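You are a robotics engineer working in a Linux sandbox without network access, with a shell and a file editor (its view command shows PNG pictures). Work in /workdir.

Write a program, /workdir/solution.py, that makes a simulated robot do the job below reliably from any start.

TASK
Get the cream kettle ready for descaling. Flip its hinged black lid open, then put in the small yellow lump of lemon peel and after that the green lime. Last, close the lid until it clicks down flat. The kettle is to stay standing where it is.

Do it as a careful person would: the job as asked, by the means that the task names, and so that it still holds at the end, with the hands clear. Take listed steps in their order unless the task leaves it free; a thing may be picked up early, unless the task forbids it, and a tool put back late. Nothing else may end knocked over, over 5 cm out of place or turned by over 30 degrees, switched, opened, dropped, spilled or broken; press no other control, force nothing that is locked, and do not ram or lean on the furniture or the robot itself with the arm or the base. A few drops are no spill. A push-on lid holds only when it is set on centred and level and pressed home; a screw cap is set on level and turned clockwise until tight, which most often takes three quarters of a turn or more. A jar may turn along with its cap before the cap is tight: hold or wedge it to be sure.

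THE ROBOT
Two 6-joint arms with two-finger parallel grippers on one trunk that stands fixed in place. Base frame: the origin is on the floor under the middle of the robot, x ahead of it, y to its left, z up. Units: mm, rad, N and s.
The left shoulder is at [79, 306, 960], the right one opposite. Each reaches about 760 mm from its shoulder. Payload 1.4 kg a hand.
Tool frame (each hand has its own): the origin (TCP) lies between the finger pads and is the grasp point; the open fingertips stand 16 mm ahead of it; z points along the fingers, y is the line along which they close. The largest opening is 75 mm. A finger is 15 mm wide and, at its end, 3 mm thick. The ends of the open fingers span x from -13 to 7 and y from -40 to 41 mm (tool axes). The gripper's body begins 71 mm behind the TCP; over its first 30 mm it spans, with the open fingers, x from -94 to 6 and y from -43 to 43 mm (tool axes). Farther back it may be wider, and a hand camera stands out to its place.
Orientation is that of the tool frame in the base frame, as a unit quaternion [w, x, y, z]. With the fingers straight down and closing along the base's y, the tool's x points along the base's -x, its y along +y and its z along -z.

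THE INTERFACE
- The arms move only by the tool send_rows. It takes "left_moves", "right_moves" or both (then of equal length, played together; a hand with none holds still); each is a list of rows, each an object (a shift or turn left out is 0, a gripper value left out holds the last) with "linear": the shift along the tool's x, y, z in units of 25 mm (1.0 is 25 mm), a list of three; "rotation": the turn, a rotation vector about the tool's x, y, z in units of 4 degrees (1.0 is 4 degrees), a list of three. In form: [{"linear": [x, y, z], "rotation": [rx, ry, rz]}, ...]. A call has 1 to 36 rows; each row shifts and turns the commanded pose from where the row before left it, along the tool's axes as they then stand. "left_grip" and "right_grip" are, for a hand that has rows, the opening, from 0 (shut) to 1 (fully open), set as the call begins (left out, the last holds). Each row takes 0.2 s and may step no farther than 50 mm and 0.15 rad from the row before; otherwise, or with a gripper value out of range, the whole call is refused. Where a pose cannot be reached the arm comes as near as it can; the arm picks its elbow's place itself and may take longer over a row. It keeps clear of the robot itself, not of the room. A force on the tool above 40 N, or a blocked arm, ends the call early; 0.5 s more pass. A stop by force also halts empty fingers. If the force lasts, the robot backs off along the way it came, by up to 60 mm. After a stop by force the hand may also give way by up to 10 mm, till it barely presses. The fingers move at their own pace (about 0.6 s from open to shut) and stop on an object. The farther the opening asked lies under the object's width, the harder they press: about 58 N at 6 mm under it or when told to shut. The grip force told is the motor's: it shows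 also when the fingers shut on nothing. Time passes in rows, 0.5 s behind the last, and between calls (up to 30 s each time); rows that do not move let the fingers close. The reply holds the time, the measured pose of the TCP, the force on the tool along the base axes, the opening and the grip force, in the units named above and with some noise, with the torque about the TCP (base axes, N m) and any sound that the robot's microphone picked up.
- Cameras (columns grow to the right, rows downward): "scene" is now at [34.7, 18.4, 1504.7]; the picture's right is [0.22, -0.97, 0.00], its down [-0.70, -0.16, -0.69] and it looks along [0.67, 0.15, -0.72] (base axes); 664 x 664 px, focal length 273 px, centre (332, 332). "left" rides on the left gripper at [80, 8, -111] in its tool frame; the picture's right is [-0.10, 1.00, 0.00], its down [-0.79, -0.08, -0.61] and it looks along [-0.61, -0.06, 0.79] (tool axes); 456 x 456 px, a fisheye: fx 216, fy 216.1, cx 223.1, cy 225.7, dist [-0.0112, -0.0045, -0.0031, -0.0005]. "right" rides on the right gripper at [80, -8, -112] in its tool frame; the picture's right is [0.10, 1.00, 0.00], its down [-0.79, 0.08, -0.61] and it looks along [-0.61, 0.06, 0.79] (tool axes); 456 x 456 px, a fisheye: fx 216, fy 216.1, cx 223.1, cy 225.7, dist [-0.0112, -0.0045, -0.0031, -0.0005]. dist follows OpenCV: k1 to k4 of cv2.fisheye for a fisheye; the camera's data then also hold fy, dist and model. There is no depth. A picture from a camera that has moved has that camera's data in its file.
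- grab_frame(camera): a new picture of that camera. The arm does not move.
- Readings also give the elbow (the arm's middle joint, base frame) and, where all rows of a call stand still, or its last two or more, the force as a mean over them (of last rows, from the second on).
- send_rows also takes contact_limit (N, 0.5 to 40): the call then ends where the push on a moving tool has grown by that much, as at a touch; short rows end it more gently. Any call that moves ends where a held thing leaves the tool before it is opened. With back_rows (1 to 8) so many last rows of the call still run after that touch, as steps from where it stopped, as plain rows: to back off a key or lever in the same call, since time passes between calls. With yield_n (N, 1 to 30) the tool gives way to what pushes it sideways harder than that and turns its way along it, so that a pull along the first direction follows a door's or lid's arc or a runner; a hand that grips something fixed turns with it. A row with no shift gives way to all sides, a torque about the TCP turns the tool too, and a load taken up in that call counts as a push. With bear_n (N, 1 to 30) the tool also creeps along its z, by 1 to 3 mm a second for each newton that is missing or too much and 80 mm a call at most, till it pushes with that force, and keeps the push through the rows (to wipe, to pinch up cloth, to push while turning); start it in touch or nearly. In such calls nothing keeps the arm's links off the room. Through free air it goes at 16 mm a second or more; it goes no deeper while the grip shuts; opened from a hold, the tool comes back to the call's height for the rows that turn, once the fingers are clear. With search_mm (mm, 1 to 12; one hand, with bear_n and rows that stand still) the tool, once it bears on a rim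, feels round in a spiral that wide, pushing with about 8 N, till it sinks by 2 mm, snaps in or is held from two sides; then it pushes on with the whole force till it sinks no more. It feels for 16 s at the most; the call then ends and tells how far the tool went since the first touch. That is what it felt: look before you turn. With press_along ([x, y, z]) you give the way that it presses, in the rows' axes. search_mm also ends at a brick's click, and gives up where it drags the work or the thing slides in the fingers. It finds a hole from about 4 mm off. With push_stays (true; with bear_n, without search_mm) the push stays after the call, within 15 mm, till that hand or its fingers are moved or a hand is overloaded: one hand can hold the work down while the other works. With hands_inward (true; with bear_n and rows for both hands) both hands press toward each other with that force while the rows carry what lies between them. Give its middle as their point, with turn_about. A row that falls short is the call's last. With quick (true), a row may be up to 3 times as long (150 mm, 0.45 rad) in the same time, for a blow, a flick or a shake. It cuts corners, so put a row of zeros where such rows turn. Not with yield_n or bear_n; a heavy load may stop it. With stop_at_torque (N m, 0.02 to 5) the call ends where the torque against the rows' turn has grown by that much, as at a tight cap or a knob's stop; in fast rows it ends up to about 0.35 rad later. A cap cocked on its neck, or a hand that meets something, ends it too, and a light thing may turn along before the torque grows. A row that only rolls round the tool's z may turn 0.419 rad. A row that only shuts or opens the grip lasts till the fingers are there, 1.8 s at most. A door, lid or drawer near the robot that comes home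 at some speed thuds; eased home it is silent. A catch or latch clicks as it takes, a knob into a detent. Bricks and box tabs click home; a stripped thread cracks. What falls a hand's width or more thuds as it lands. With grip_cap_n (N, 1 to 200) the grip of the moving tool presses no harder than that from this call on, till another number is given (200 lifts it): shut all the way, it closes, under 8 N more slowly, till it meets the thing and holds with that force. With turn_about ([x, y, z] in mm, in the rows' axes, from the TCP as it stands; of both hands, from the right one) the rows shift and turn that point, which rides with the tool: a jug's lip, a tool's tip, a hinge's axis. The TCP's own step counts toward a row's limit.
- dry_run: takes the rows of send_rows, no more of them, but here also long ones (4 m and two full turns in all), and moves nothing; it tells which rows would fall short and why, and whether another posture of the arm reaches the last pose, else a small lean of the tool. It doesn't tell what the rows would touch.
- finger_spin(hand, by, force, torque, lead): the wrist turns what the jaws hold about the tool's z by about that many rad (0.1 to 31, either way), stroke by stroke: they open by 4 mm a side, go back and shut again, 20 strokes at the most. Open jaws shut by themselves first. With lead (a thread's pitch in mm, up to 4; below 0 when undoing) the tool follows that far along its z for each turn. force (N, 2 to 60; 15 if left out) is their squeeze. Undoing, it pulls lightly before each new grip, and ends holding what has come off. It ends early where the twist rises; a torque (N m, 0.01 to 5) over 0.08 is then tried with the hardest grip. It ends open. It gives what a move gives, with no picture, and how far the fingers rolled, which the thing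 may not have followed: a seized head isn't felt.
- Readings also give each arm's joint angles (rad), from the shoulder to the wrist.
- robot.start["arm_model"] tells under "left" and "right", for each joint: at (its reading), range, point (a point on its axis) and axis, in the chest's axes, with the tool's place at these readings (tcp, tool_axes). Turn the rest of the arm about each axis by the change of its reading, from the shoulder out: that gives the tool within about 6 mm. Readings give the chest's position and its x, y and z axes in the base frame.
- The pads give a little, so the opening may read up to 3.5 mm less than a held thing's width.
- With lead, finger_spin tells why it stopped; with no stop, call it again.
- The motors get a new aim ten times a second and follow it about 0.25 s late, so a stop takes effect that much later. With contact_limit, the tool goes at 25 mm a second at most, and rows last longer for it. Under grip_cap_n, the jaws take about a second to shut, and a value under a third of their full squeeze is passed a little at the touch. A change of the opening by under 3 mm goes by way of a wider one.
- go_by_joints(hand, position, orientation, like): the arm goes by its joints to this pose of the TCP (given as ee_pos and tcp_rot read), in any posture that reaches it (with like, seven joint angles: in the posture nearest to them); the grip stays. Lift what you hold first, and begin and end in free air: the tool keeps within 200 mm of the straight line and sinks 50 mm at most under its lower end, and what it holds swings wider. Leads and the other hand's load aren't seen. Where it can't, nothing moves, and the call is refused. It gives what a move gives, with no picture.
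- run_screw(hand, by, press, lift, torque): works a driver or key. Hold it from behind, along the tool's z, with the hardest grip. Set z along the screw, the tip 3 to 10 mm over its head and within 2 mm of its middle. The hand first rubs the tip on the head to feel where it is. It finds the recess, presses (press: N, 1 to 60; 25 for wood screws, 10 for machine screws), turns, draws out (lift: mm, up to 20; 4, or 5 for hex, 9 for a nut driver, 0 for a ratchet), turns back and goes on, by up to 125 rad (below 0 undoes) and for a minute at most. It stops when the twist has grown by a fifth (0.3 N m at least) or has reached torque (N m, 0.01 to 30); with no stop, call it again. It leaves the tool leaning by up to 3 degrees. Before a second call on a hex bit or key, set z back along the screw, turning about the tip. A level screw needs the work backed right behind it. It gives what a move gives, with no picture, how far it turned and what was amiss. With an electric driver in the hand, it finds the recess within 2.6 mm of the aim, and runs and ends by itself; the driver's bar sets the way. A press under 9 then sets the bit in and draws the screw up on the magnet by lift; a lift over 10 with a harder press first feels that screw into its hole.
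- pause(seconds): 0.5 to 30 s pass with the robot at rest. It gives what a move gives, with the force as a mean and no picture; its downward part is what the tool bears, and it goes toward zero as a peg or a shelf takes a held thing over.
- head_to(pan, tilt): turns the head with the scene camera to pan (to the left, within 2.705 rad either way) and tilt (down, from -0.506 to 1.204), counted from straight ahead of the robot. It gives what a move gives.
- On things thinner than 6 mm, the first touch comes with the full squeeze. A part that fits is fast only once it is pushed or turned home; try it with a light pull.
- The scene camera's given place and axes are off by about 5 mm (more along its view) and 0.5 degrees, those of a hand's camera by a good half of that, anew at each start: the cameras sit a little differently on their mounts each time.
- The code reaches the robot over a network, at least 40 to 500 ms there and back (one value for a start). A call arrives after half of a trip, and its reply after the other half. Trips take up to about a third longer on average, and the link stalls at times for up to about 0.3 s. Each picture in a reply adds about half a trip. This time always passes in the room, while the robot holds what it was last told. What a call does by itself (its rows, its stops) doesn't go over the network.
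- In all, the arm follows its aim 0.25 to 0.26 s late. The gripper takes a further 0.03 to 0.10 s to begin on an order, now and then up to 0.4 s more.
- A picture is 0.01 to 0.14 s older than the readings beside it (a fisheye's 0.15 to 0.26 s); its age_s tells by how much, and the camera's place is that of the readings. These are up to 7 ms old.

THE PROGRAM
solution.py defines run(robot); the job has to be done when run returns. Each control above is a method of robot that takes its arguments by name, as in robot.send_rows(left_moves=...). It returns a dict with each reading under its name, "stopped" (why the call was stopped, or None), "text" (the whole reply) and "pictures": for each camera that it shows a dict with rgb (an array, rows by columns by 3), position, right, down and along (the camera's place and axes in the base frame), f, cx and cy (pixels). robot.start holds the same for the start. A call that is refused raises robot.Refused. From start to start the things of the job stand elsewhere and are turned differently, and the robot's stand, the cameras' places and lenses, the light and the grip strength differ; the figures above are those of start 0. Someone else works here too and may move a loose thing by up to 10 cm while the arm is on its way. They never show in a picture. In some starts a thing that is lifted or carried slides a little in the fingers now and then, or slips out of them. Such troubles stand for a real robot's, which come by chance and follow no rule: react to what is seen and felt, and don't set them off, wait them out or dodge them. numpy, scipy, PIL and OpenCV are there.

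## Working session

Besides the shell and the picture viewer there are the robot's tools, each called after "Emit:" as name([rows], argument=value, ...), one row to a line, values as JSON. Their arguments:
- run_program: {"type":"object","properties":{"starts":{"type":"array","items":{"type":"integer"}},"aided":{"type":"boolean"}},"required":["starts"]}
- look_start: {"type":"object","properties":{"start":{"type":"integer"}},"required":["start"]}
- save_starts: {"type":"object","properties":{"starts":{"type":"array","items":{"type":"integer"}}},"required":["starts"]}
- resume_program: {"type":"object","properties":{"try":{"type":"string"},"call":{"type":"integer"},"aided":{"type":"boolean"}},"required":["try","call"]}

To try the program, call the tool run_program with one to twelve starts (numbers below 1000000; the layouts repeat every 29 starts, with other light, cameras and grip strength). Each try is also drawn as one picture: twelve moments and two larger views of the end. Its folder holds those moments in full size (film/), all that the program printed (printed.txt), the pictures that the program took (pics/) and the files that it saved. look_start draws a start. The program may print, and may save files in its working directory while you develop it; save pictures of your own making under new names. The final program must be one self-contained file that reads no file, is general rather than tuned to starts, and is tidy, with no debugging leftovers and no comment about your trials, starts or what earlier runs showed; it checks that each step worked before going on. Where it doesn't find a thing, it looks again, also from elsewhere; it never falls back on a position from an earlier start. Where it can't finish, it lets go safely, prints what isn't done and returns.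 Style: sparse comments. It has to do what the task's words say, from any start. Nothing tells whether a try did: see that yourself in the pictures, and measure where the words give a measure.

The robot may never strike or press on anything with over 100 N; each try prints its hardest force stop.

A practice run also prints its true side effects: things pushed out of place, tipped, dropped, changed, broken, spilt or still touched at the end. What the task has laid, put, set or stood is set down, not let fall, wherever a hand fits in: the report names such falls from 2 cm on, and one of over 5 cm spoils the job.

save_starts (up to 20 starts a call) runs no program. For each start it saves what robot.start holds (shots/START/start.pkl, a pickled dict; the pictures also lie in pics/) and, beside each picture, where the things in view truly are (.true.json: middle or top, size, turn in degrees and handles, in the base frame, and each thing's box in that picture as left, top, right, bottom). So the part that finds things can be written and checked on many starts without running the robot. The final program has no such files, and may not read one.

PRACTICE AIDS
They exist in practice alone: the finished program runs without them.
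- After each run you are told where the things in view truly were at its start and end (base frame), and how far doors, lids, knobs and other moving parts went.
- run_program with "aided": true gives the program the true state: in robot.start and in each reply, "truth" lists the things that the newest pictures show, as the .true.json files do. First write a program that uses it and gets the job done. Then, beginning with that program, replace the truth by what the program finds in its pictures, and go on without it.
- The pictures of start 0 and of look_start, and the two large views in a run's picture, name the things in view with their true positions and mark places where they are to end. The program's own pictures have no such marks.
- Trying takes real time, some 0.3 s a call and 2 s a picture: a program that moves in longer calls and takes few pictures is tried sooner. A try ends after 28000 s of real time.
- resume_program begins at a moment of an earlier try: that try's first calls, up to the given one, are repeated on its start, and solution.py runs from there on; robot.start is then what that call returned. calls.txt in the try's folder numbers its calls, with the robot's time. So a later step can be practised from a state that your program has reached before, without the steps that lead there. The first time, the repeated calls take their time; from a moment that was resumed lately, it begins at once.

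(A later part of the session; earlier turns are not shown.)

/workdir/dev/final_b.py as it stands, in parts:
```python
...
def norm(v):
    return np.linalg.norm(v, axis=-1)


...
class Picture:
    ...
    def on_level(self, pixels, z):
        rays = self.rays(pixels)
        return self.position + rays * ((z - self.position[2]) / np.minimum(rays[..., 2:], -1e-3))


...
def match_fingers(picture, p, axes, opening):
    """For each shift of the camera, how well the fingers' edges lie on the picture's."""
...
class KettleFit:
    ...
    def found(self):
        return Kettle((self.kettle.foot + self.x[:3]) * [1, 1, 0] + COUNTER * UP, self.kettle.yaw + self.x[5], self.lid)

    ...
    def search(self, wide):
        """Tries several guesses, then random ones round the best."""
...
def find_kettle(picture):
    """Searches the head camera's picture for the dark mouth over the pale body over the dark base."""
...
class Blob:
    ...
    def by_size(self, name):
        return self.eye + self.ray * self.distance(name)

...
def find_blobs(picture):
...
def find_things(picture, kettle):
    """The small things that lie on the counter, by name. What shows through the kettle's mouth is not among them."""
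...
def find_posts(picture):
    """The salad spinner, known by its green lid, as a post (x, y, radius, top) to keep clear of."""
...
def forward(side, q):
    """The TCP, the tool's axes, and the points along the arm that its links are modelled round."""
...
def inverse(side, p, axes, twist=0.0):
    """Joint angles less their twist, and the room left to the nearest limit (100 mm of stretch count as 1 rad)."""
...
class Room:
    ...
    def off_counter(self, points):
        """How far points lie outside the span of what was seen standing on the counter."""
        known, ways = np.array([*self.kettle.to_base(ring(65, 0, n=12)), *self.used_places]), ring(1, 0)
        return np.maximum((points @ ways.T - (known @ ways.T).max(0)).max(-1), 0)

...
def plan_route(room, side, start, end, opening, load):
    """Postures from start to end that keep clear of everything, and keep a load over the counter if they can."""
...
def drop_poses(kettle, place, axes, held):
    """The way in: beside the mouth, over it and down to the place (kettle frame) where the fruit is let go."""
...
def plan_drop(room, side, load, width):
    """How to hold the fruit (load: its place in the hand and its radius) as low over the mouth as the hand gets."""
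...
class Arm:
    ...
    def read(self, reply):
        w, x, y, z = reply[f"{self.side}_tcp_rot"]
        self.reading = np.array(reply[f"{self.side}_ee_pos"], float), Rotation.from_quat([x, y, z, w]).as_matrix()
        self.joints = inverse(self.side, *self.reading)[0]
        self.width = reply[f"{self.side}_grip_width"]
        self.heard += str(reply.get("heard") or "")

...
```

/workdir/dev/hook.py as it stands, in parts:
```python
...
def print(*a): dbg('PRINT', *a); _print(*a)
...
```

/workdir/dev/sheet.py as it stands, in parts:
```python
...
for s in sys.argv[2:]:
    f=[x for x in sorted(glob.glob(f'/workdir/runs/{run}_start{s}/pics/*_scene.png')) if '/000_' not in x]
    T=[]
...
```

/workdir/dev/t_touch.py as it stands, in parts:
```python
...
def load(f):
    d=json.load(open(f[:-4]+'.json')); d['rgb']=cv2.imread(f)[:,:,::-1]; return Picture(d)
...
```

View /workdir/runs/040_start17350/film.png

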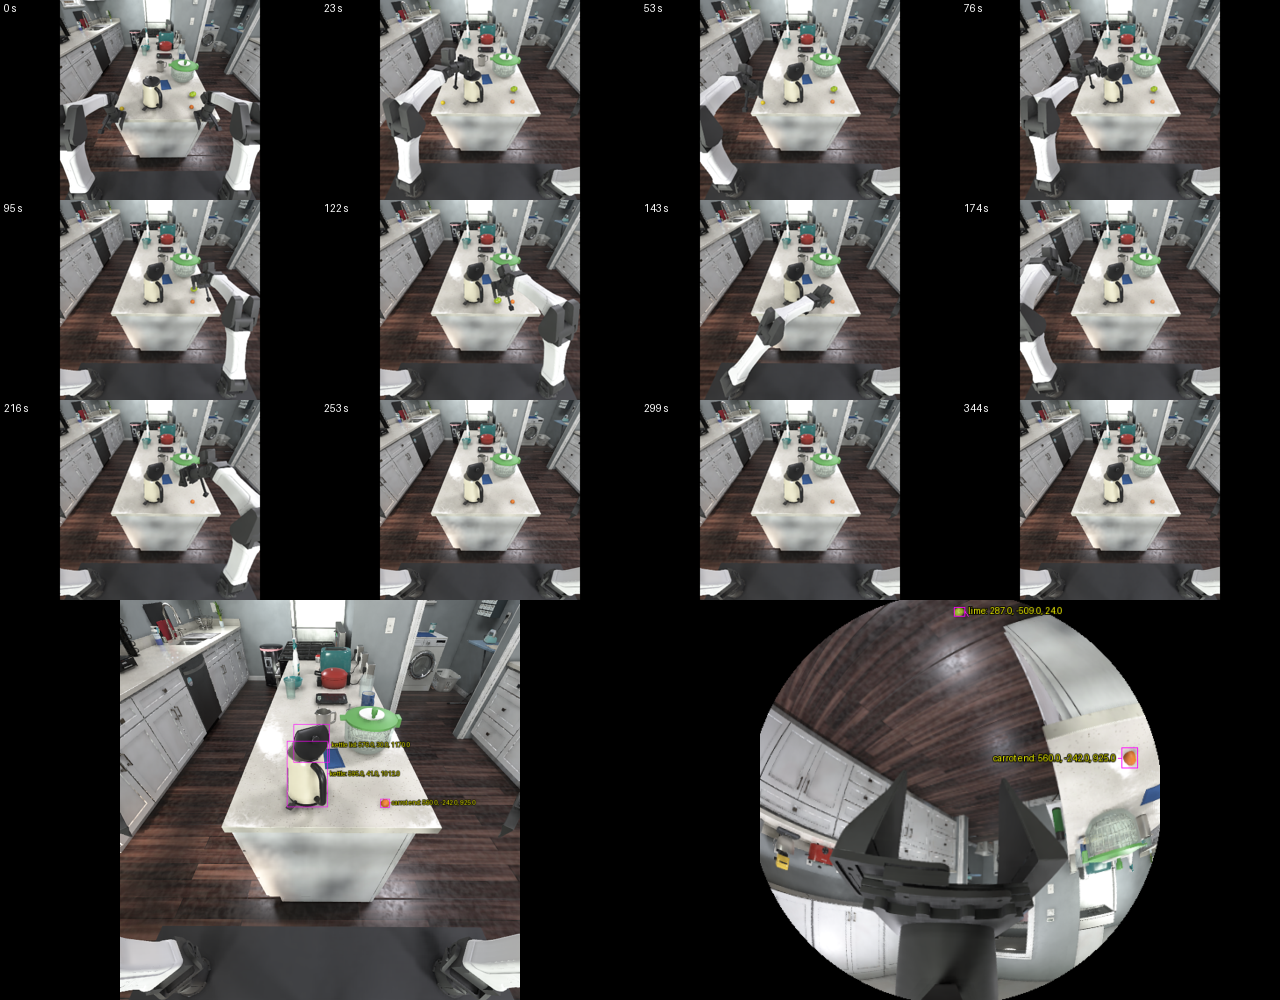

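```bash
cd /workdir; python3 - <<'E'
import glob,re,numpy as np
np.set_printoptions(precision=1,suppress=True,linewidth=200)
rows=[]
for f in sorted(glob.glob('runs/0[23]*/log.txt')):
    run=f.split('/')[1]
    if int(run[:3])<29: continue
    seq=[]
    for l in open(f):
        m=re.search(r'\] load (\d+) \[(.*?)\] ([\d.]+)',l)
        if m: seq.append((int(m.group(1)),np.array(m.group(2).split(),float),float(m.group(3))))
        if 'left the tool' in l and 'PRINT' not in l: seq.append((-1,l.strip()[:150],0))
    out=[]
    for n,v,w in seq:
        if n<0: out.append('SLIP'); continue
        out.append(f"{'P' if v[3]<20 else 'L'}({v[0]:.0f},{v[2]:.0f};{w:.0f}){'' if n else '?'}")
    print(run,' '.join(out))
E
```

```text
029_start101 P(4,12;30) P(4,12;30) P(4,12;30) L(2,2;44) L(3,3;45) L(3,2;45)
029_start107 P(8,9;29) P(8,10;29) P(8,10;29) L(2,8;50) L(3,8;50) L(3,8;50)
029_start116 P(3,8;30) P(4,8;30) P(4,8;30) L(4,9;45) L(6,10;45) L(6,10;45)
029_start117 P(7,8;29) P(7,8;29) P(7,8;29) L(1,-1;51) L(2,-0;51) L(2,-1;51)
029_start118 P(1,10;30) P(2,11;30) P(2,11;30) L(2,2;45) L(3,3;44) L(3,3;44)
029_start119 P(5,12;30) P(8,13;30) P(8,13;30) L(-1,2;47) L(-0,3;46) L(-0,3;46)
030_start120 P(3,10;30) P(2,10;30) P(3,10;30) L(0,3;45) L(1,4;45) L(1,4;45)
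030_start123 P(3,10;30) P(4,10;30) P(4,10;30) L(3,3;51) L(4,4;51) L(4,4;51)
030_start125 P(5,10;30) P(5,10;30) P(5,10;30) L(-1,1;46) L(1,2;44) L(1,2;44)
030_start126 P(6,9;30) P(6,9;30) P(6,9;30) L(5,14;47) L(4,13;47) L(4,13;47)
030_start129 P(3,11;30) P(4,12;30) P(4,12;30) L(0,3;48) L(1,4;47) L(1,4;47)
030_start131 P(3,10;30) P(4,10;30) P(4,10;30) L(1,10;56) L(1,10;56) L(1,10;56)
030_start138 P(5,10;30) P(5,10;30) P(5,10;30) L(-3,7;44) L(-2,8;44) L(-1,9;44)
030_start139 P(2,9;30) P(2,9;30) P(2,9;30) L(6,9;52) L(7,9;52) L(7,9;52)
030_start140 P(2,10;30) P(2,10;30) P(2,10;30) L(2,1;44) L(2,0;44) L(2,0;44)
030_start142 P(4,10;30) P(4,10;30) P(4,10;30) L(0,4;48) L(1,5;48) L(1,4;48)
030_start144 P(6,9;30) P(6,9;30) P(6,9;30) L(2,0;45) L(2,0;44) L(2,1;44)
031_start116 P(5,13;30) P(4,9;30) P(4,9;30) P(4,9;30) L(2,4;45) L(1,5;44) L(4,6;44) L(4,6;44)
031_start117 P(4,10;30) P(7,9;21) P(6,8;21) P(6,8;21) L(2,0;51) L(4,8;44) L(4,9;44) L(5,9;44)
031_start120 P(1,12;30) P(2,13;30) P(2,13;30) P(2,13;30) L(-2,4;44) L(-2,3;43) L(-1,4;43) L(-1,4;43)
031_start139 P(1,11;30) P(3,11;31) P(4,12;31) P(3,11;31) L(4,10;53) L(6,11;51) L(6,11;51) L(6,11;51)
032_start134 
032_start143 P(5,8;30) P(6,9;30) P(7,10;30) L(-1,-1;46) L(-1,-0;46) L(-1,-0;46)
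032_start145 P(2,8;30) P(4,9;30) P(4,9;30) L(-5,2;52) L(-4,2;53) L(-3,3;53)
032_start148 P(7,11;30) P(7,11;30) P(8,11;30) L(2,0;46) L(2,0;46) L(2,0;46)
033_start121 P(5,10;30) P(5,10;30) P(6,10;30) L(-1,2;44) L(-1,2;44) L(-1,2;44)
033_start124 P(3,12;30) P(6,14;30) P(6,14;30) L(2,1;55) SLIP L(-0,3;46) L(2,6;46) L(4,7;46) L(3,7;46)
033_start132 P(2,12;30) P(2,12;30) P(2,12;30) L(3,3;47) L(4,3;47) L(4,3;47)
033_start134 P(2,13;30) P(3,14;30) P(3,14;30) L(4,6;50) L(-1,3;52) L(-2,2;52) L(-2,2;52)
033_start141 P(9,12;28) P(9,12;28) P(9,12;28) L(-2,1;45) L(1,3;45) L(0,2;45)
033_start167 P(5,10;30) P(6,10;30) P(6,10;30) L(-1,6;44) L(0,6;44) L(0,6;44)
034_start124 P(6,12;30) P(8,13;30) P(8,13;30) L(-3,-1;53) L(-1,-0;49) L(3,2;46) L(3,2;46)
034_start134 P(3,12;30) P(4,13;30) P(4,13;30) L(2,13;53) L(-0,3;50) L(0,4;50) L(0,4;50)
034_start141 P(9,12;28) P(9,12;28) P(9,12;28) L(-1,1;44) L(1,2;44) L(1,2;44)
034_start163 P(2,9;30) P(3,10;30) P(2,9;30) L(6,13;51) L(2,5;55) L(3,5;55) L(3,5;55)
037_start218 P(6,12;30) P(7,12;30) P(7,12;30) L(4,11;53) L(1,9;51) L(1,9;51)
037_start224 P(3,11;30) P(3,11;30) P(4,11;30) L(1,1;45) L(2,2;45) L(2,2;45)
038_start101 L(0,9;50) L(0,9;50) L(4,9;49) L(3,9;49) L(2,8;52) L(4,10;51) L(-5,8;40) L(-5,8;40) L(1,8;46) L(1,8;46)
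038_start13 L(3,12;51) L(2,12;51) L(2,10;49) L(2,10;50) L(2,11;51) L(2,11;51) L(7,12;42) L(7,12;40) L(-8,2;44) L(-8,2;44) L(14,12;34) L(14,12;34) SLIP SLIP L(3,7;42) L(3,7;41) L(6,6;43) SLIP SLIP
038_start27 L(-3,5;50) L(-3,5;50) L(4,10;52) L(4,10;52) L(5,8;42) L(6,8;42) L(4,7;48) L(4,8;48) L(-2,7;47) L(-2,7;47) L(2,10;44) L(2,10;43) L(0,9;45) L(0,9;45) L(4,10;45) L(4,10;45)
038_start5 L(0,10;51) L(1,10;51) L(4,8;50) L(4,8;49) L(2,11;51) L(2,11;51) L(4,8;41) L(4,8;41) L(1,10;45) L(1,10;45) L(-2,8;48) L(-2,8;48) L(-3,6;43) L(-3,6;43) L(4,8;47) L(5,9;47)
039_start120 P(2,10;30) P(2,13;30) P(3,14;30) P(3,14;30) L(-3,3;44) L(1,3;44) L(3,5;44) L(3,5;44)
039_start139 P(2,10;30) P(3,9;30) P(3,9;30) P(2,9;30) L(5,8;52) L(6,10;53) L(7,10;53) L(7,10;53)
039_start141 P(7,13;29) P(7,12;30) P(7,12;30) P(8,12;30) L(-0,1;44) L(-2,2;44) L(0,3;44) L(0,3;44)
039_start27 P(5,9;30) P(3,12;31) P(3,12;31) P(3,12;31) L(-2,2;44) L(-2,1;44) L(-1,1;44) L(-1,1;44)
```

```bash
cd /workdir; grep -l "left the tool" runs/*/printed.txt runs/*/log.txt 2>/dev/null | xargs grep -h -H "left the tool" | cut -c1-220 | sort -u | head -40
```

```text
runs/014_start0/printed.txt:[39 69s]    left 35 rows [ 631.9  283.5 1200.3] F [-5.1 -1.1 -3.5] w 11.70 thud stopped in row 13 (left hand): the held thing left the tool; the commanded pose is now the measured one 
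runs/014_start0/printed.txt:the left arm was stopped: stopped in row 13 (left hand): the held thing left the tool; the commanded pose is now the measured one
runs/015_start1/printed.txt:[48 100s]    left 7 rows [ 554.9  -93.1 1158.9] F [ 3.2 -1.9  1.2] w 13.10  stopped in row 7 (left hand): the held thing left the tool; the commanded pose is now the measured one 
runs/015_start1/printed.txt:the left arm was stopped: stopped in row 7 (left hand): the held thing left the tool; the commanded pose is now the measured one
runs/015_start13/printed.txt:[47 101s]    left 7 rows [ 557.6   44.  1156.8] F [ 5.8 -1.8  3.9] w 7.80  stopped in row 5 (left hand): the held thing left the tool; the commanded pose is now the measured one 
runs/015_start13/printed.txt:the left arm was stopped: stopped in row 5 (left hand): the held thing left the tool; the commanded pose is now the measured one
runs/033_start124/log.txt:[67 127s]    right 7 rows [ 586.  -280.5 1055.5] F [-4.2 -0.9 -2.3] w 43.20  stopped in row 7 (right hand): the held thing left the tool; the commanded pose is now the measured one 
runs/033_start124/log.txt:[67 127s] PRINT Trouble: the right arm was stopped: stopped in row 7 (right hand): the held thing left the tool; the commanded pose is now the measured one
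runs/033_start124/printed.txt:Trouble: the right arm was stopped: stopped in row 7 (right hand): the held thing left the tool; the commanded pose is now the measured one
runs/036_start218/printed.txt:Trouble: the right arm was stopped: stopped in row 14 (right hand): the held thing left the tool; the commanded pose is now the measured one
runs/038_start13/log.txt:[157 358s]    left 14 rows [ 435.1 -175.7  958.9] F [ 8.  -9.7  3.5] w 24.20  stopped in row 14 (left hand): the held thing left the tool; the commanded pose is now the measured one 
runs/038_start13/log.txt:[157 358s] GRIP force 18 no trial Trouble('the left arm was stopped: stopped in row 14 (left hand): the held thing left the tool; the commanded pose is now the measured one')
runs/038_start13/log.txt:[204 462s]    left 8 rows [ 400.3 -154.5 1056.2] F [ 2.  -3.5  1.4] w 32.90  stopped in row 7 (left hand): the held thing left the tool; the commanded pose is now the measured one 
runs/038_start13/log.txt:[204 462s] GRIP force 10 cost 0.65 w 42.60 load [ 5.5 -2.9  6.3] FAILED the left arm was stopped: stopped in row 7 (left hand): the held thing left the tool; the commanded pose is now the measure
runs/040_start17350/printed.txt:Trouble: the left arm was stopped: stopped in row 18 (left hand): the held thing left the tool; the commanded pose is now the measured one
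runs/040_start228/printed.txt:Trouble: the left arm was stopped: stopped in row 7 (left hand): the held thing left the tool; the commanded pose is now the measured one
```

```bash
cd /workdir; cat src/b2_things.py; sed -n 1,95p src/b_vision.py; cat runs/040_start17350/pics/093_left.json
```

```text
# ---------------------------------------------------------------- seeing the small things

PEEL, LIME, CARROT = "lemon peel", "lime", "carrot end"
SIZES = {PEEL: (32.0, 32.0, 22.0), LIME: (59.0, 48.0, 46.0), CARROT: (32.0, 32.0, 22.0)}
# A thing's place is the middle of its outline, this high over the counter.
WAIST = {PEEL: 7.5, LIME: 23.0, CARROT: 7.5}
GREEN_TO_RED = {PEEL: 0.89, LIME: 1.22, CARROT: 0.56}
SPINNER_TOP = COUNTER + 150


class Thing:
    def __init__(self, name, centre, yaw=0.0):
        self.name, self.size, self.centre, self.yaw = name, np.array(SIZES[name]), np.asarray(centre, float), yaw


class Blob:
    """A patch of orange, yellow or lime green, taken for an ellipse."""

    def __init__(self, picture, outline, colour):
        self.eye = picture.position
        rays = picture.rays(outline)
        ahead = unit(rays.mean(0))
        across = unit(np.cross(ahead, UP + [1e-3, 0, 0]))
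        plane = np.array([across, np.cross(ahead, across)])
        m = cv2.moments((1000 * rays @ plane.T / (rays @ ahead)[:, None]).astype(np.float32))
        area = max(m["m00"], 1e-6)
        squares, ways = np.linalg.eigh(np.array([[m["mu20"], m["mu11"]], [m["mu11"], m["mu02"]]]) / area)
        self.minor, self.major = np.arctan(np.maximum(np.sqrt(np.abs(squares)) / 500, 1e-4))
        self.width = np.ptp(np.arcsin(rays @ across)) / 2
        self.ray = unit(ahead + np.array([m["m10"], m["m01"]]) / area / 1000 @ plane)
        lengthwise = np.cross(np.cross(ways[:, 1] @ plane, self.ray), UP)
        self.yaw = np.arctan2(lengthwise[1], lengthwise[0])

        surround = sample(picture.balanced, outline + 3.5 * unit(outline - outline.mean(0)))
        light = (surround.mean(-1) > 0.35 * picture.white) & (surround.min(-1) > 0.6 * surround.max(-1))
        self.on_light = light.mean()
        red, green, blue = colour / (np.median(surround[light], 0) if self.on_light > 0.3 else 1)
        self.green_to_red, self.vividness = green / red, 1 - blue / max(red, green)

    def distance(self, name):
        return 23.5 / np.sin(self.minor) if name == LIME else 15.3 / np.sin(self.width)

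    def by_size(self, name):
        return self.eye + self.ray * self.distance(name)

    def abreast(self, point):
        return self.eye + self.ray * norm(point - self.eye)

    def on_counter(self, name):
        return self.eye + self.ray * (COUNTER + WAIST[name] - self.eye[2]) / min(self.ray[2], -1e-3)

    def doubt(self, name, centre):
        """How ill the patch suits that thing at that place. Strong light pales a colour and evens its red and green."""
        paled = np.clip((0.62 - self.vividness) / 0.3, 0, 1)
        expected = GREEN_TO_RED[name] + paled * (1.05 - GREEN_TO_RED[name]) * (0.4 if name == CARROT else 0.8)
        scale = np.log(norm(centre - self.eye) / self.distance(name))
        return ((np.log(self.green_to_red / expected) / (0.07 + 0.05 * paled)) ** 2 + (scale / (0.13 if scale > 0 else 0.22)) ** 2
                + (max(self.major / self.minor - 1.35, 0) / 0.5) ** 2 + 2 * paled + (max(0.25 - self.vividness, 0) / 0.02) ** 2)


def find_blobs(picture):
    smooth = cv2.GaussianBlur(picture.balanced, (0, 0), 0.6)
    red, green, blue = np.moveaxis(smooth, -1, 0)
    bright = np.maximum(red, green)
    chroma = bright - blue
    warm = (np.minimum(red, green) - blue > 0.1 * bright) & (bright > 0.12 * picture.white)
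    blobs = []
    for level, orange in itertools.product((0.5, 0.38, 0.25), (False, True)):
        core = (warm & (chroma > level * bright) & ((green < 0.72 * red) == orange)).astype(np.uint8)
        core = cv2.morphologyEx(core, cv2.MORPH_OPEN, np.ones((2, 2)), anchor=(0, 0))
        core = cv2.morphologyEx(core, cv2.MORPH_CLOSE, np.ones((3, 3)))
        _, labels, stats, _ = cv2.connectedComponentsWithStats(core)
        for label in np.flatnonzero((stats[1:, 4] >= 14) & (stats[1:, 2:4].max(1) < 150)) + 1:
            x, y, w, h, _ = stats[label]
            corner = np.maximum([x - 6, y - 6], 0)
            window = np.s_[corner[1]:y + h + 6, corner[0]:x + w + 6]
            patch = labels[window] == label
            near = cv2.dilate(patch.astype(np.uint8), np.ones((7, 7)))
            ground = np.clip(np.median(chroma[window][near == 0]) if (near == 0).any() else 0, 4, 40)
            # The edge lies where the colour has fallen by half; it is found to a quarter of a pixel.
            over = (chroma[window] - (cv2.dilate(chroma[window], np.ones((7, 7))) + ground) / 2 - 2) * near - (1.0 - near)
            fine = cv2.resize(over.astype(np.float32), None, fx=4, fy=4, interpolation=cv2.INTER_LINEAR) > 0
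            contours, _ = cv2.findContours(fine.astype(np.uint8), cv2.RETR_EXTERNAL, cv2.CHAIN_APPROX_SIMPLE)
            if contours:
                contour = max(contours, key=cv2.contourArea)
                hull = cv2.convexHull(contour)
                if len(hull) >= 6 and cv2.contourArea(contour) > 0.7 * cv2.contourArea(hull) > 150:
                    blobs.append(Blob(picture, corner + (hull[:, 0] - 1.5) / 4, np.median(smooth[window][patch], 0)))
    return blobs


def find_things(picture, kettle):
    """The small things that lie on the counter, by name. What shows through the kettle's mouth is not among them."""
    best = {}
    for blob in find_blobs(picture):
        doubt, name = min((blob.doubt(name, blob.on_counter(name)) + 8 * max(0.8 - blob.on_light, 0), name) for name in SIZES)
        centre = blob.on_counter(name)
        nearby = 230 < centre[0] < 950 and norm(centre - kettle.foot) < 550
        inside = behind_body(kettle.to_own([centre]), kettle.to_own(blob.eye))[0]
        if nearby and not inside and blob.on_light > 0.3 and doubt < best.get(name, [9])[0]:
            best[name] = doubt, Thing(name, centre, blob.yaw)
    return {name: thing for name, (_, thing) in best.items()}


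def find_posts(picture):
    """The salad spinner, known by its green lid, as a post (x, y, radius, top) to keep clear of."""
    red, green, blue = np.moveaxis(picture.balanced, -1, 0)
    lid = ((green > 1.3 * red) & (green > 1.3 * blue) & (green > 0.2 * picture.white) & (blue > 0.55 * red)).astype(np.uint8)
    lid = cv2.morphologyEx(lid, cv2.MORPH_OPEN, np.ones((3, 3)))
    contours, _ = cv2.findContours(lid, cv2.RETR_EXTERNAL, cv2.CHAIN_APPROX_SIMPLE)
    posts = []
    for contour in contours:
        (x, y), radius = cv2.minEnclosingCircle(picture.on_level(contour[:, 0], SPINNER_TOP - 10)[:, :2].astype(np.float32))
        if 105 < radius < 200 and np.hypot(x, y) < 1300:
            posts.append((x, y, radius, SPINNER_TOP + 40))
    return posts
# ---------------------------------------------------------------- pictures

class Picture:
    def __init__(self, data):
        self.rgb = np.asarray(data["rgb"])[..., :3].astype(np.float32)
        gray = self.rgb.mean(-1)
        self.position = np.array(data["position"], float)
        axes = np.array([data["right"], data["down"], data["along"]], float).T
        self.axes = Rotation.from_matrix(axes).as_matrix()
        self.focal = np.array([data["f"], data.get("fy", data["f"])], float)
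        self.centre = np.array([data["cx"], data["cy"]], float)
        self.dist = data.get("dist")
        self.usable = np.zeros(gray.shape, np.uint8)
        if self.dist is None:
            self.usable[3:-3, 3:-3] = 1
        else:
            size = gray.shape[0]
            cv2.circle(self.usable, (size // 2, size // 2), size // 2 - 8, 1, -1)
        pale = self.rgb[(self.rgb.min(-1) > 0.7 * self.rgb.max(-1)) & (gray > np.percentile(gray, 60))]
        cast = np.median(pale / pale.mean(-1, keepdims=True), 0) if len(pale) > 500 else np.ones(3)
        self.balanced = (self.rgb / cast).astype(np.float32)
        self.white = np.percentile(gray, 90)
        # Anything coloured counts as light, so that only black things are dark.
        colourful = cv2.GaussianBlur(self.balanced, (0, 0), 0.7)
        self.light = gray + np.clip(np.ptp(colourful, axis=-1) - 8, 0, None)
        self.tones = np.dstack([self.light, np.clip(colourful[..., :2].min(-1) - colourful[..., 2], -12, 48)])

    def carry(self, old, new):
        """Moves the camera along with a hand that goes from one pose to another."""
        swing = new[1] @ old[1].T
        self.position, self.axes = new[0] + swing @ (self.position - old[0]), swing @ self.axes

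    def hide(self, centres, radii):
        """Marks what lies behind these balls as not to be used."""
        local = (centres - self.position) @ self.axes
        for pixel, place, radius in zip(self.pixels(local), local, radii):
            if place[2] > 0.3 * norm(place) and norm(place) > 1.5 * radius:
                size = 1.15 * self.focal[0] * radius / (place[2] if self.dist is None else norm(place))
                cv2.circle(self.usable, tuple(int(v) for v in pixel), int(size + 2), 0, -1)

    def stretch(self, angle):
        k, t = self.dist, angle * angle
        return 1 + t * (k[0] + t * (k[1] + t * (k[2] + t * k[3])))

    def pixels(self, local):
        """Pixels of points given in the camera's own axes."""
        if self.dist is None:
            scale = 1 / np.maximum(local[..., 2], 1e-3)
        else:
            off = np.hypot(local[..., 0], local[..., 1]) + 1e-9
            angle = np.minimum(np.arctan2(off, local[..., 2]), 1.6)
            scale = angle * self.stretch(angle) / off
        return self.centre + self.focal * local[..., :2] * scale[..., None]

    def project(self, points):
        return self.pixels((np.asarray(points, float) - self.position) @ self.axes)

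    def rays(self, pixels):
        flat = (np.asarray(pixels, float) - self.centre) / self.focal
        if self.dist is None:
            return unit(np.concatenate([flat, np.ones_like(flat[..., :1])], -1)) @ self.axes.T
        off = norm(flat)[..., None] + 1e-9
        angle = off
        for _ in range(6):
            angle = off / self.stretch(angle)
        return np.concatenate([flat / off * np.sin(angle), np.cos(angle)], -1) @ self.axes.T

    def on_level(self, pixels, z):
        rays = self.rays(pixels)
        return self.position + rays * ((z - self.position[2]) / np.minimum(rays[..., 2:], -1e-3))


def sample(image, pixels):
    flat = np.asarray(pixels, np.float32).reshape(-1, 2)
    padded = np.zeros(((len(flat) // 256 + 1) * 256, 2), np.float32)
    padded[:len(flat)] = flat
    values = cv2.remap(image, padded.reshape(-1, 256, 2), None, cv2.INTER_LINEAR)
    return values.reshape((-1,) + image.shape[2:])[:len(flat)].reshape(pixels.shape[:-1] + image.shape[2:])


# Edges of a finger (tool frame, y from its pad outward), and the shifts that a hand's camera may have on its mount.
FINGER_EDGES = np.concatenate([np.linspace(*edge) for edge in (
    ([8.2, 23, -53.4], [8.2, 7.3, -16], 16), ([8.2, 6.1, -12], [8.2, 1.7, 13], 8), ([-10, 0, 10], [-39, 0, -34], 16))]
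).reshape(-1, 2, 3)
MOUNT_SHIFTS = np.stack(grid(*[range(-9, 10)] * 3), -1)


def match_fingers(picture, p, axes, opening):
    """For each shift of the camera, how well the fingers' edges lie on the picture's."""
    pairs = p + np.concatenate([(FINGER_EDGES + [0, opening / 2, 0]) * [1, way, 1] for way in (1, -1)]) @ axes.T
    normals = np.repeat(unit(np.diff(picture.project(pairs), axis=1))[..., ::-1] * [1, -1], 2, 1)
    pixels = picture.project(pairs - (MOUNT_SHIFTS @ axes.T)[:, None, None])
    a, b = (sample(picture.light, pixels + way * normals) for way in (1.2, -1.2))
    return np.minimum(np.abs(a - b) / (a + b + 25) / 0.25, 1).mean((1, 2))

{"position": [399.1, -23.4, 989.9], "right": [0.5683, 0.722, 0.3945], "down": [-0.2321, -0.3195, 0.9188], "along": [0.7894, -0.6137, -0.014], "f": 216.0, "cx": 223.1, "cy": 225.7, "fy": 216.1, "dist": [-0.0112, -0.0045, -0.0031, -0.0005], "model": "fisheye", "age_s": 0.211}
```

```bash
cd /workdir; cat > dev/hold.py <<'E'
import sys,glob,json,pickle,numpy as np
from PIL import Image
from scipy.spatial.transform import Rotation
sys.path.insert(0,'dev')
import final_b as S
np.set_printoptions(precision=1,suppress=True,linewidth=200)
M={'left':[], 'right':[]}
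for f in sorted(glob.glob('shots/*/start.pkl'))[:60]:
    st=pickle.load(open(f,'rb'))
    for side in M:
        w,x,y,z=st[side+'_tcp_rot'];R=Rotation.from_quat([x,y,z,w]).as_matrix();d=st['pictures'][side]
        A=np.array([d['right'],d['down'],d['along']]).T
        M[side].append(np.concatenate([R.T@(np.array(d['position'])-st[side+'_ee_pos']),Rotation.from_matrix(R.T@A).as_rotvec()/S.DEG]))
for s in M: print(s,np.mean(M[s],0),np.std(M[s],0))
E
python3 dev/hold.py
```

```text
left [  80.1    7.9 -111.8  -28.4  -31.4   91.8] [0.4 0.4 0.2 0.1 0.1 0.1]
right [  80.1   -7.9 -111.9  -30.6  -27.7   81.1] [0.2 0.2 0.2 0.1 0.1 0.1]
```

```bash
cd /workdir; cat >> dev/hold.py <<'E'
MM={s:np.mean(M[s],0) for s in M}
def load(f,side):
    d=json.load(open(f[:-4]+'.json'));d['rgb']=np.array(Image.open(f).convert('RGB'));P=S.Picture(d)
    R=P.axes@Rotation.from_rotvec(MM[side][3:]*S.DEG).as_matrix().T
    return P,P.position-R@MM[side][:3],R
for run in sorted(sum([glob.glob(f'runs/{r}_*') for r in sys.argv[1:]],[])):
    mount={}
    for side in MM:
        P,p,R=load(f'{run}/pics/000_{side}.png',side)
        sc=S.match_fingers(P,p,R,75);w=np.exp((sc-sc.max())/0.025);mount[side]=w@S.MOUNT_SHIFTS/w.sum()
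    out=[]
    for f in sorted(glob.glob(run+'/pics/*.png')):
        side=f.split('_')[-1][:-4]
        if side not in MM: continue
        P,p,R=load(f,side);P.position+=R@mount[side]
        bl=[b for b in S.find_blobs(P) if b.green_to_red>1.02 and S.norm(b.by_size(S.LIME)-p)<25 and b.major/b.minor<1.5]
        if bl and p[2]>S.COUNTER+55:
            h=np.median([R.T@(b.by_size(S.LIME)-p) for b in bl],0)
            out.append(f"{f.split('/')[-1][:5]}({h[0]:.0f},{h[1]:.0f},{h[2]:.0f} e{np.median([b.major/b.minor for b in bl]):.2f} p{-np.arcsin(R[2,2])/S.DEG:.0f})")
    print(run[5:],*out,'SLIP' if 'left the tool' in open(run+'/printed.txt').read() else '')
E
python3 dev/hold.py 035 036 040
```

```text
left [  80.1    7.9 -111.8  -28.4  -31.4   91.8] [0.4 0.4 0.2 0.1 0.1 0.1]
right [  80.1   -7.9 -111.9  -30.6  -27.7   81.1] [0.2 0.2 0.2 0.1 0.1 0.1]
035_start200 074_r(-4,3,4 e1.09 p46) 077_r(-8,4,12 e1.14 p-0) 079_r(-8,4,12 e1.14 p-1) 
035_start201 075_r(-3,2,3 e1.05 p58) 078_r(-2,1,5 e1.03 p2) 081_r(-4,1,7 e1.02 p-4) 
035_start202 068_r(-5,0,7 e1.07 p40) 071_r(-7,1,14 e1.09 p9) 074_r(-8,1,15 e1.10 p7) 
035_start203 073_r(-2,2,6 e1.04 p63) 075_r(-2,2,8 e1.03 p1) 079_r(-4,3,13 e1.06 p0) 
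035_start204 070_r(1,1,2 e1.19 p44) 073_r(-3,3,11 e1.24 p1) 076_r(-4,3,13 e1.26 p0) 
035_start205 072_r(2,2,2 e1.03 p47) 075_r(-1,2,9 e1.08 p1) 078_r(-3,2,14 e1.11 p-4) 
035_start206 067_r(-2,1,3 e1.15 p48) 070_r(-1,2,3 e1.10 p17) 073_r(-1,2,3 e1.09 p16) 
035_start207 090_r(7,1,11 e1.03 p54) 092_r(7,1,13 e1.04 p11) 096_r(7,1,12 e1.04 p10) 
035_start208 077_r(-4,1,7 e1.14 p60) 083_r(-3,0,6 e1.12 p25) 
035_start209 070_r(1,-1,5 e1.18 p43) 073_r(-0,-1,7 e1.21 p9) 076_r(1,-1,6 e1.19 p10) 
035_start210 074_r(4,1,1 e1.15 p44) 077_r(-0,2,10 e1.24 p-9) 080_r(-0,2,10 e1.25 p-10) 
035_start211 071_r(9,2,8 e1.21 p43) 095_l(-3,-0,3 e1.13 p41) 098_l(-4,-0,6 e1.13 p-9) 100_l(-4,-0,6 e1.14 p-9) 
036_start212 067_r(1,-1,3 e1.06 p51) 070_r(2,-0,3 e1.04 p9) 073_r(2,-1,3 e1.02 p8) 
036_start213 081_r(-6,-0,15 e1.23 p33) 084_r(-4,-0,12 e1.22 p-8) 087_r(-5,0,14 e1.24 p-8) 
036_start214 066_r(0,-0,4 e1.11 p47) 069_r(3,-1,3 e1.01 p-9) 072_r(3,-0,4 e1.02 p-8) 
036_start216 072_l(3,-1,1 e1.10 p47) 075_l(5,-2,2 e1.08 p0) 078_l(5,-2,2 e1.09 p1) 
036_start217 065_r(-6,1,5 e1.05 p61) 068_r(-10,2,14 e1.07 p6) 071_r(-10,2,14 e1.06 p6) 
036_start218 070_r(4,-0,12 e1.21 p31) 092_r(-6,2,5 e1.08 p54) 095_r(-8,3,10 e1.06 p-7) 098_r(-9,2,11 e1.05 p-7) SLIP
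036_start219 087_r(-0,2,5 e1.02 p54) 089_r(-5,4,16 e1.09 p14) 093_r(-6,3,16 e1.13 p13) 
036_start220 065_r(-0,2,1 e1.05 p64) 068_r(-8,5,18 e1.14 p9) 071_r(-9,5,19 e1.16 p8) 
036_start221 136_r(4,0,16 e1.18 p29) 157_l(1,-0,3 e1.18 p46) 160_l(0,-0,4 e1.16 p-0) 163_l(0,-0,4 e1.16 p0) 
036_start222 070_r(-6,-1,2 e1.07 p50) 073_r(-6,-1,5 e1.04 p8) 076_r(-7,-1,6 e1.05 p7) 
036_start223 080_r(-1,-0,3 e1.06 p47) 082_r(-6,-0,12 e1.14 p9) 086_r(-7,0,13 e1.16 p10) 
036_start224 068_r(4,2,1 e1.11 p42) 071_r(5,2,0 e1.08 p8) 074_r(5,2,0 e1.07 p8) 
040_start123456 070_r(-0,1,6 e1.14 p47) 073_r(-1,1,7 e1.13 p16) 076_r(-1,1,7 e1.13 p16) 
040_start17350 070_r(2,0,-0 e1.17 p41) 093_l(0,-0,9 e1.15 p35) SLIP
040_start225 083_r(1,-0,11 e1.04 p34) 086_r(1,-1,14 e1.04 p5) 089_r(0,-1,15 e1.05 p3) 
040_start226 086_r(3,0,2 e1.17 p32) 089_r(-1,2,10 e1.24 p-10) 092_r(-0,1,9 e1.24 p-9) 
040_start227 083_r(-1,1,7 e1.04 p51) 086_r(-2,2,9 e1.05 p17) 089_r(-2,1,9 e1.04 p16) 
040_start228 100_r(3,0,9 e1.05 p56) 103_r(2,0,13 e1.07 p1) 106_r(3,0,11 e1.04 p0) SLIP
040_start345678 072_r(-0,1,1 e1.02 p58) 075_r(-1,1,3 e1.04 p1) 078_r(-2,2,6 e1.03 p-5) 
040_start4021 070_r(-3,-0,4 e1.10 p47) 073_r(-3,-0,6 e1.10 p8) 075_r(-3,-0,5 e1.10 p8) 
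040_start52311 081_r(3,1,4 e1.03 p51) 084_r(0,2,10 e1.08 p9) 087_r(0,2,10 e1.07 p7) 
040_start612345 076_r(5,-1,13 e1.16 p30) 079_r(6,-0,11 e1.15 p-8) 082_r(6,-0,11 e1.15 p-8) 
040_start90417 084_r(-4,3,5 e1.07 p51) 086_r(-6,3,8 e1.07 p17) 090_r(-6,3,8 e1.07 p15) 
040_start987654 071_r(-2,2,3 e1.20 p48) 074_r(-3,3,6 e1.18 p16) 077_r(-4,2,7 e1.22 p15) 
```

```bash
cd /workdir; cat > dev/route.py <<'E'
import sys,glob,json,pickle,numpy as np,cv2
from PIL import Image
from scipy.spatial.transform import Rotation
sys.path.insert(0,'dev')
import importlib
S=importlib.import_module(sys.argv[1])
np.set_printoptions(precision=0,suppress=True,linewidth=200)
MM={'left':np.array([80.1,7.9,-111.8,-28.4,-31.4,91.8]),'right':np.array([80.1,-7.9,-111.9,-30.6,-27.7,81.1])}
def pic(f):
    d=json.load(open(f[:-4]+'.json'));d['rgb']=np.array(Image.open(f).convert('RGB'));return S.Picture(d)
def pose(f,side):
    P=pic(f);R=P.axes@Rotation.from_rotvec(MM[side][3:]*S.DEG).as_matrix().T
    return P.position-R@MM[side][:3],R
class A:
    def __init__(s,side): s.side=side;s.twist=np.zeros(6);s.shift=np.zeros(3);s.parked=True
run='runs/040_start17350/pics/'
room=S.Room();room.arms={s:A(s) for s in MM}
for f in ('007','078'):
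    P=pic(run+f+'_scene.png');room.kettle=S.find_kettle(P).found();room.things=S.find_things(P,room.kettle);room.used_places+=[t.centre for t in room.things.values()]
room.posts=S.find_posts(P)
print(room.kettle.foot,room.kettle.yaw/S.DEG,room.kettle.lid/S.DEG,{n:t.centre for n,t in room.things.items()},room.posts)
room.things.pop(S.LIME)
p,R=pose(run+'093_left.png','left');load=np.array([0,0,9,29.5])
plan=S.plan_drop(room,'left',load,50);way,_=S.drop_poses(room.kettle,plan.place,plan.axes,load[:3])
a=S.inverse('left',p,R)[0];b=S.inverse('left',way[0],plan.axes)[0]
r=S.plan_route(room,'left',a,b,50,load)
q=np.concatenate([np.linspace(u,v,60,endpoint=False) for u,v in zip(r.corners,r.corners[1:])]+[[b]])
places,turned,_=S.forward('left',q)
sw=Rotation.from_matrix(np.swapaxes(turned[:-1],1,2)@turned[1:]).magnitude()
rows=np.concatenate([[0],np.cumsum(np.maximum(S.norm(np.diff(places,axis=0))/36,sw/0.12))])
share=np.linspace(0,1,int(1.3*rows[-1])+3)[1:,None];eased=(share-0.3*np.sin(2*np.pi*share)/(2*np.pi))*rows[-1]
Q=np.hstack([np.interp(eased,rows,j) for j in q.T]);pp,RR,_=S.forward('left',Q)
for i,(x,o) in enumerate(zip(pp,room.off_counter(pp))): print(i+1,x,round(o),'pitch',round(-np.arcsin(RR[i,2,2])/S.DEG))
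print('edge',P.on_level([[260,383],[330,384],[400,384],[500,384]],S.COUNTER))
E
python3 dev/route.py final_b
```

```text
[627.  52. 914.] 209.00352203151502 82.6416357590481 {'lime': array([ 561., -132.,  937.]), 'carrot end': array([ 563., -249.,  922.])} [(997.370849609375, -240.89923095703125, 146.30067443847656, 1104.0)]
1 [ 513. -107.  997.] 39 pitch 33
2 [ 516. -108. 1011.] 36 pitch 31
3 [ 520. -109. 1026.] 32 pitch 29
4 [ 523. -109. 1043.] 29 pitch 26
5 [ 527. -108. 1062.] 25 pitch 24
6 [ 530. -107. 1083.] 23 pitch 21
7 [ 532. -105. 1107.] 20 pitch 17
8 [ 534. -102. 1133.] 19 pitch 13
9 [ 534.  -97. 1162.] 18 pitch 9
10 [ 532.  -91. 1193.] 20 pitch 5
11 [ 529.  -83. 1224.] 23 pitch 0
12 [ 524.  -74. 1256.] 28 pitch -4
13 [ 516.  -64. 1287.] 36 pitch -9
14 [ 523.  -38. 1292.] 29 pitch -9
15 [ 532.   -7. 1287.] 20 pitch -7
16 [ 538.   25. 1282.] 14 pitch -5
17 [ 541.   56. 1277.] 11 pitch -3
18 [ 540.   85. 1272.] 12 pitch -1
19 [ 542.  108. 1268.] 10 pitch -1
20 [ 561.  110. 1259.] 0 pitch -4
21 [ 576.  115. 1248.] 0 pitch -7
22 [ 586.  123. 1235.] 0 pitch -9
23 [ 593.  132. 1219.] 0 pitch -10
24 [ 597.  142. 1202.] 0 pitch -10
25 [ 599.  151. 1186.] 0 pitch -10
26 [ 600.  161. 1170.] 0 pitch -10
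edge [[ 440.  150.  914.]
 [ 438.    4.  914.]
 [ 438. -141.  914.]
 [ 438. -349.  914.]]
```

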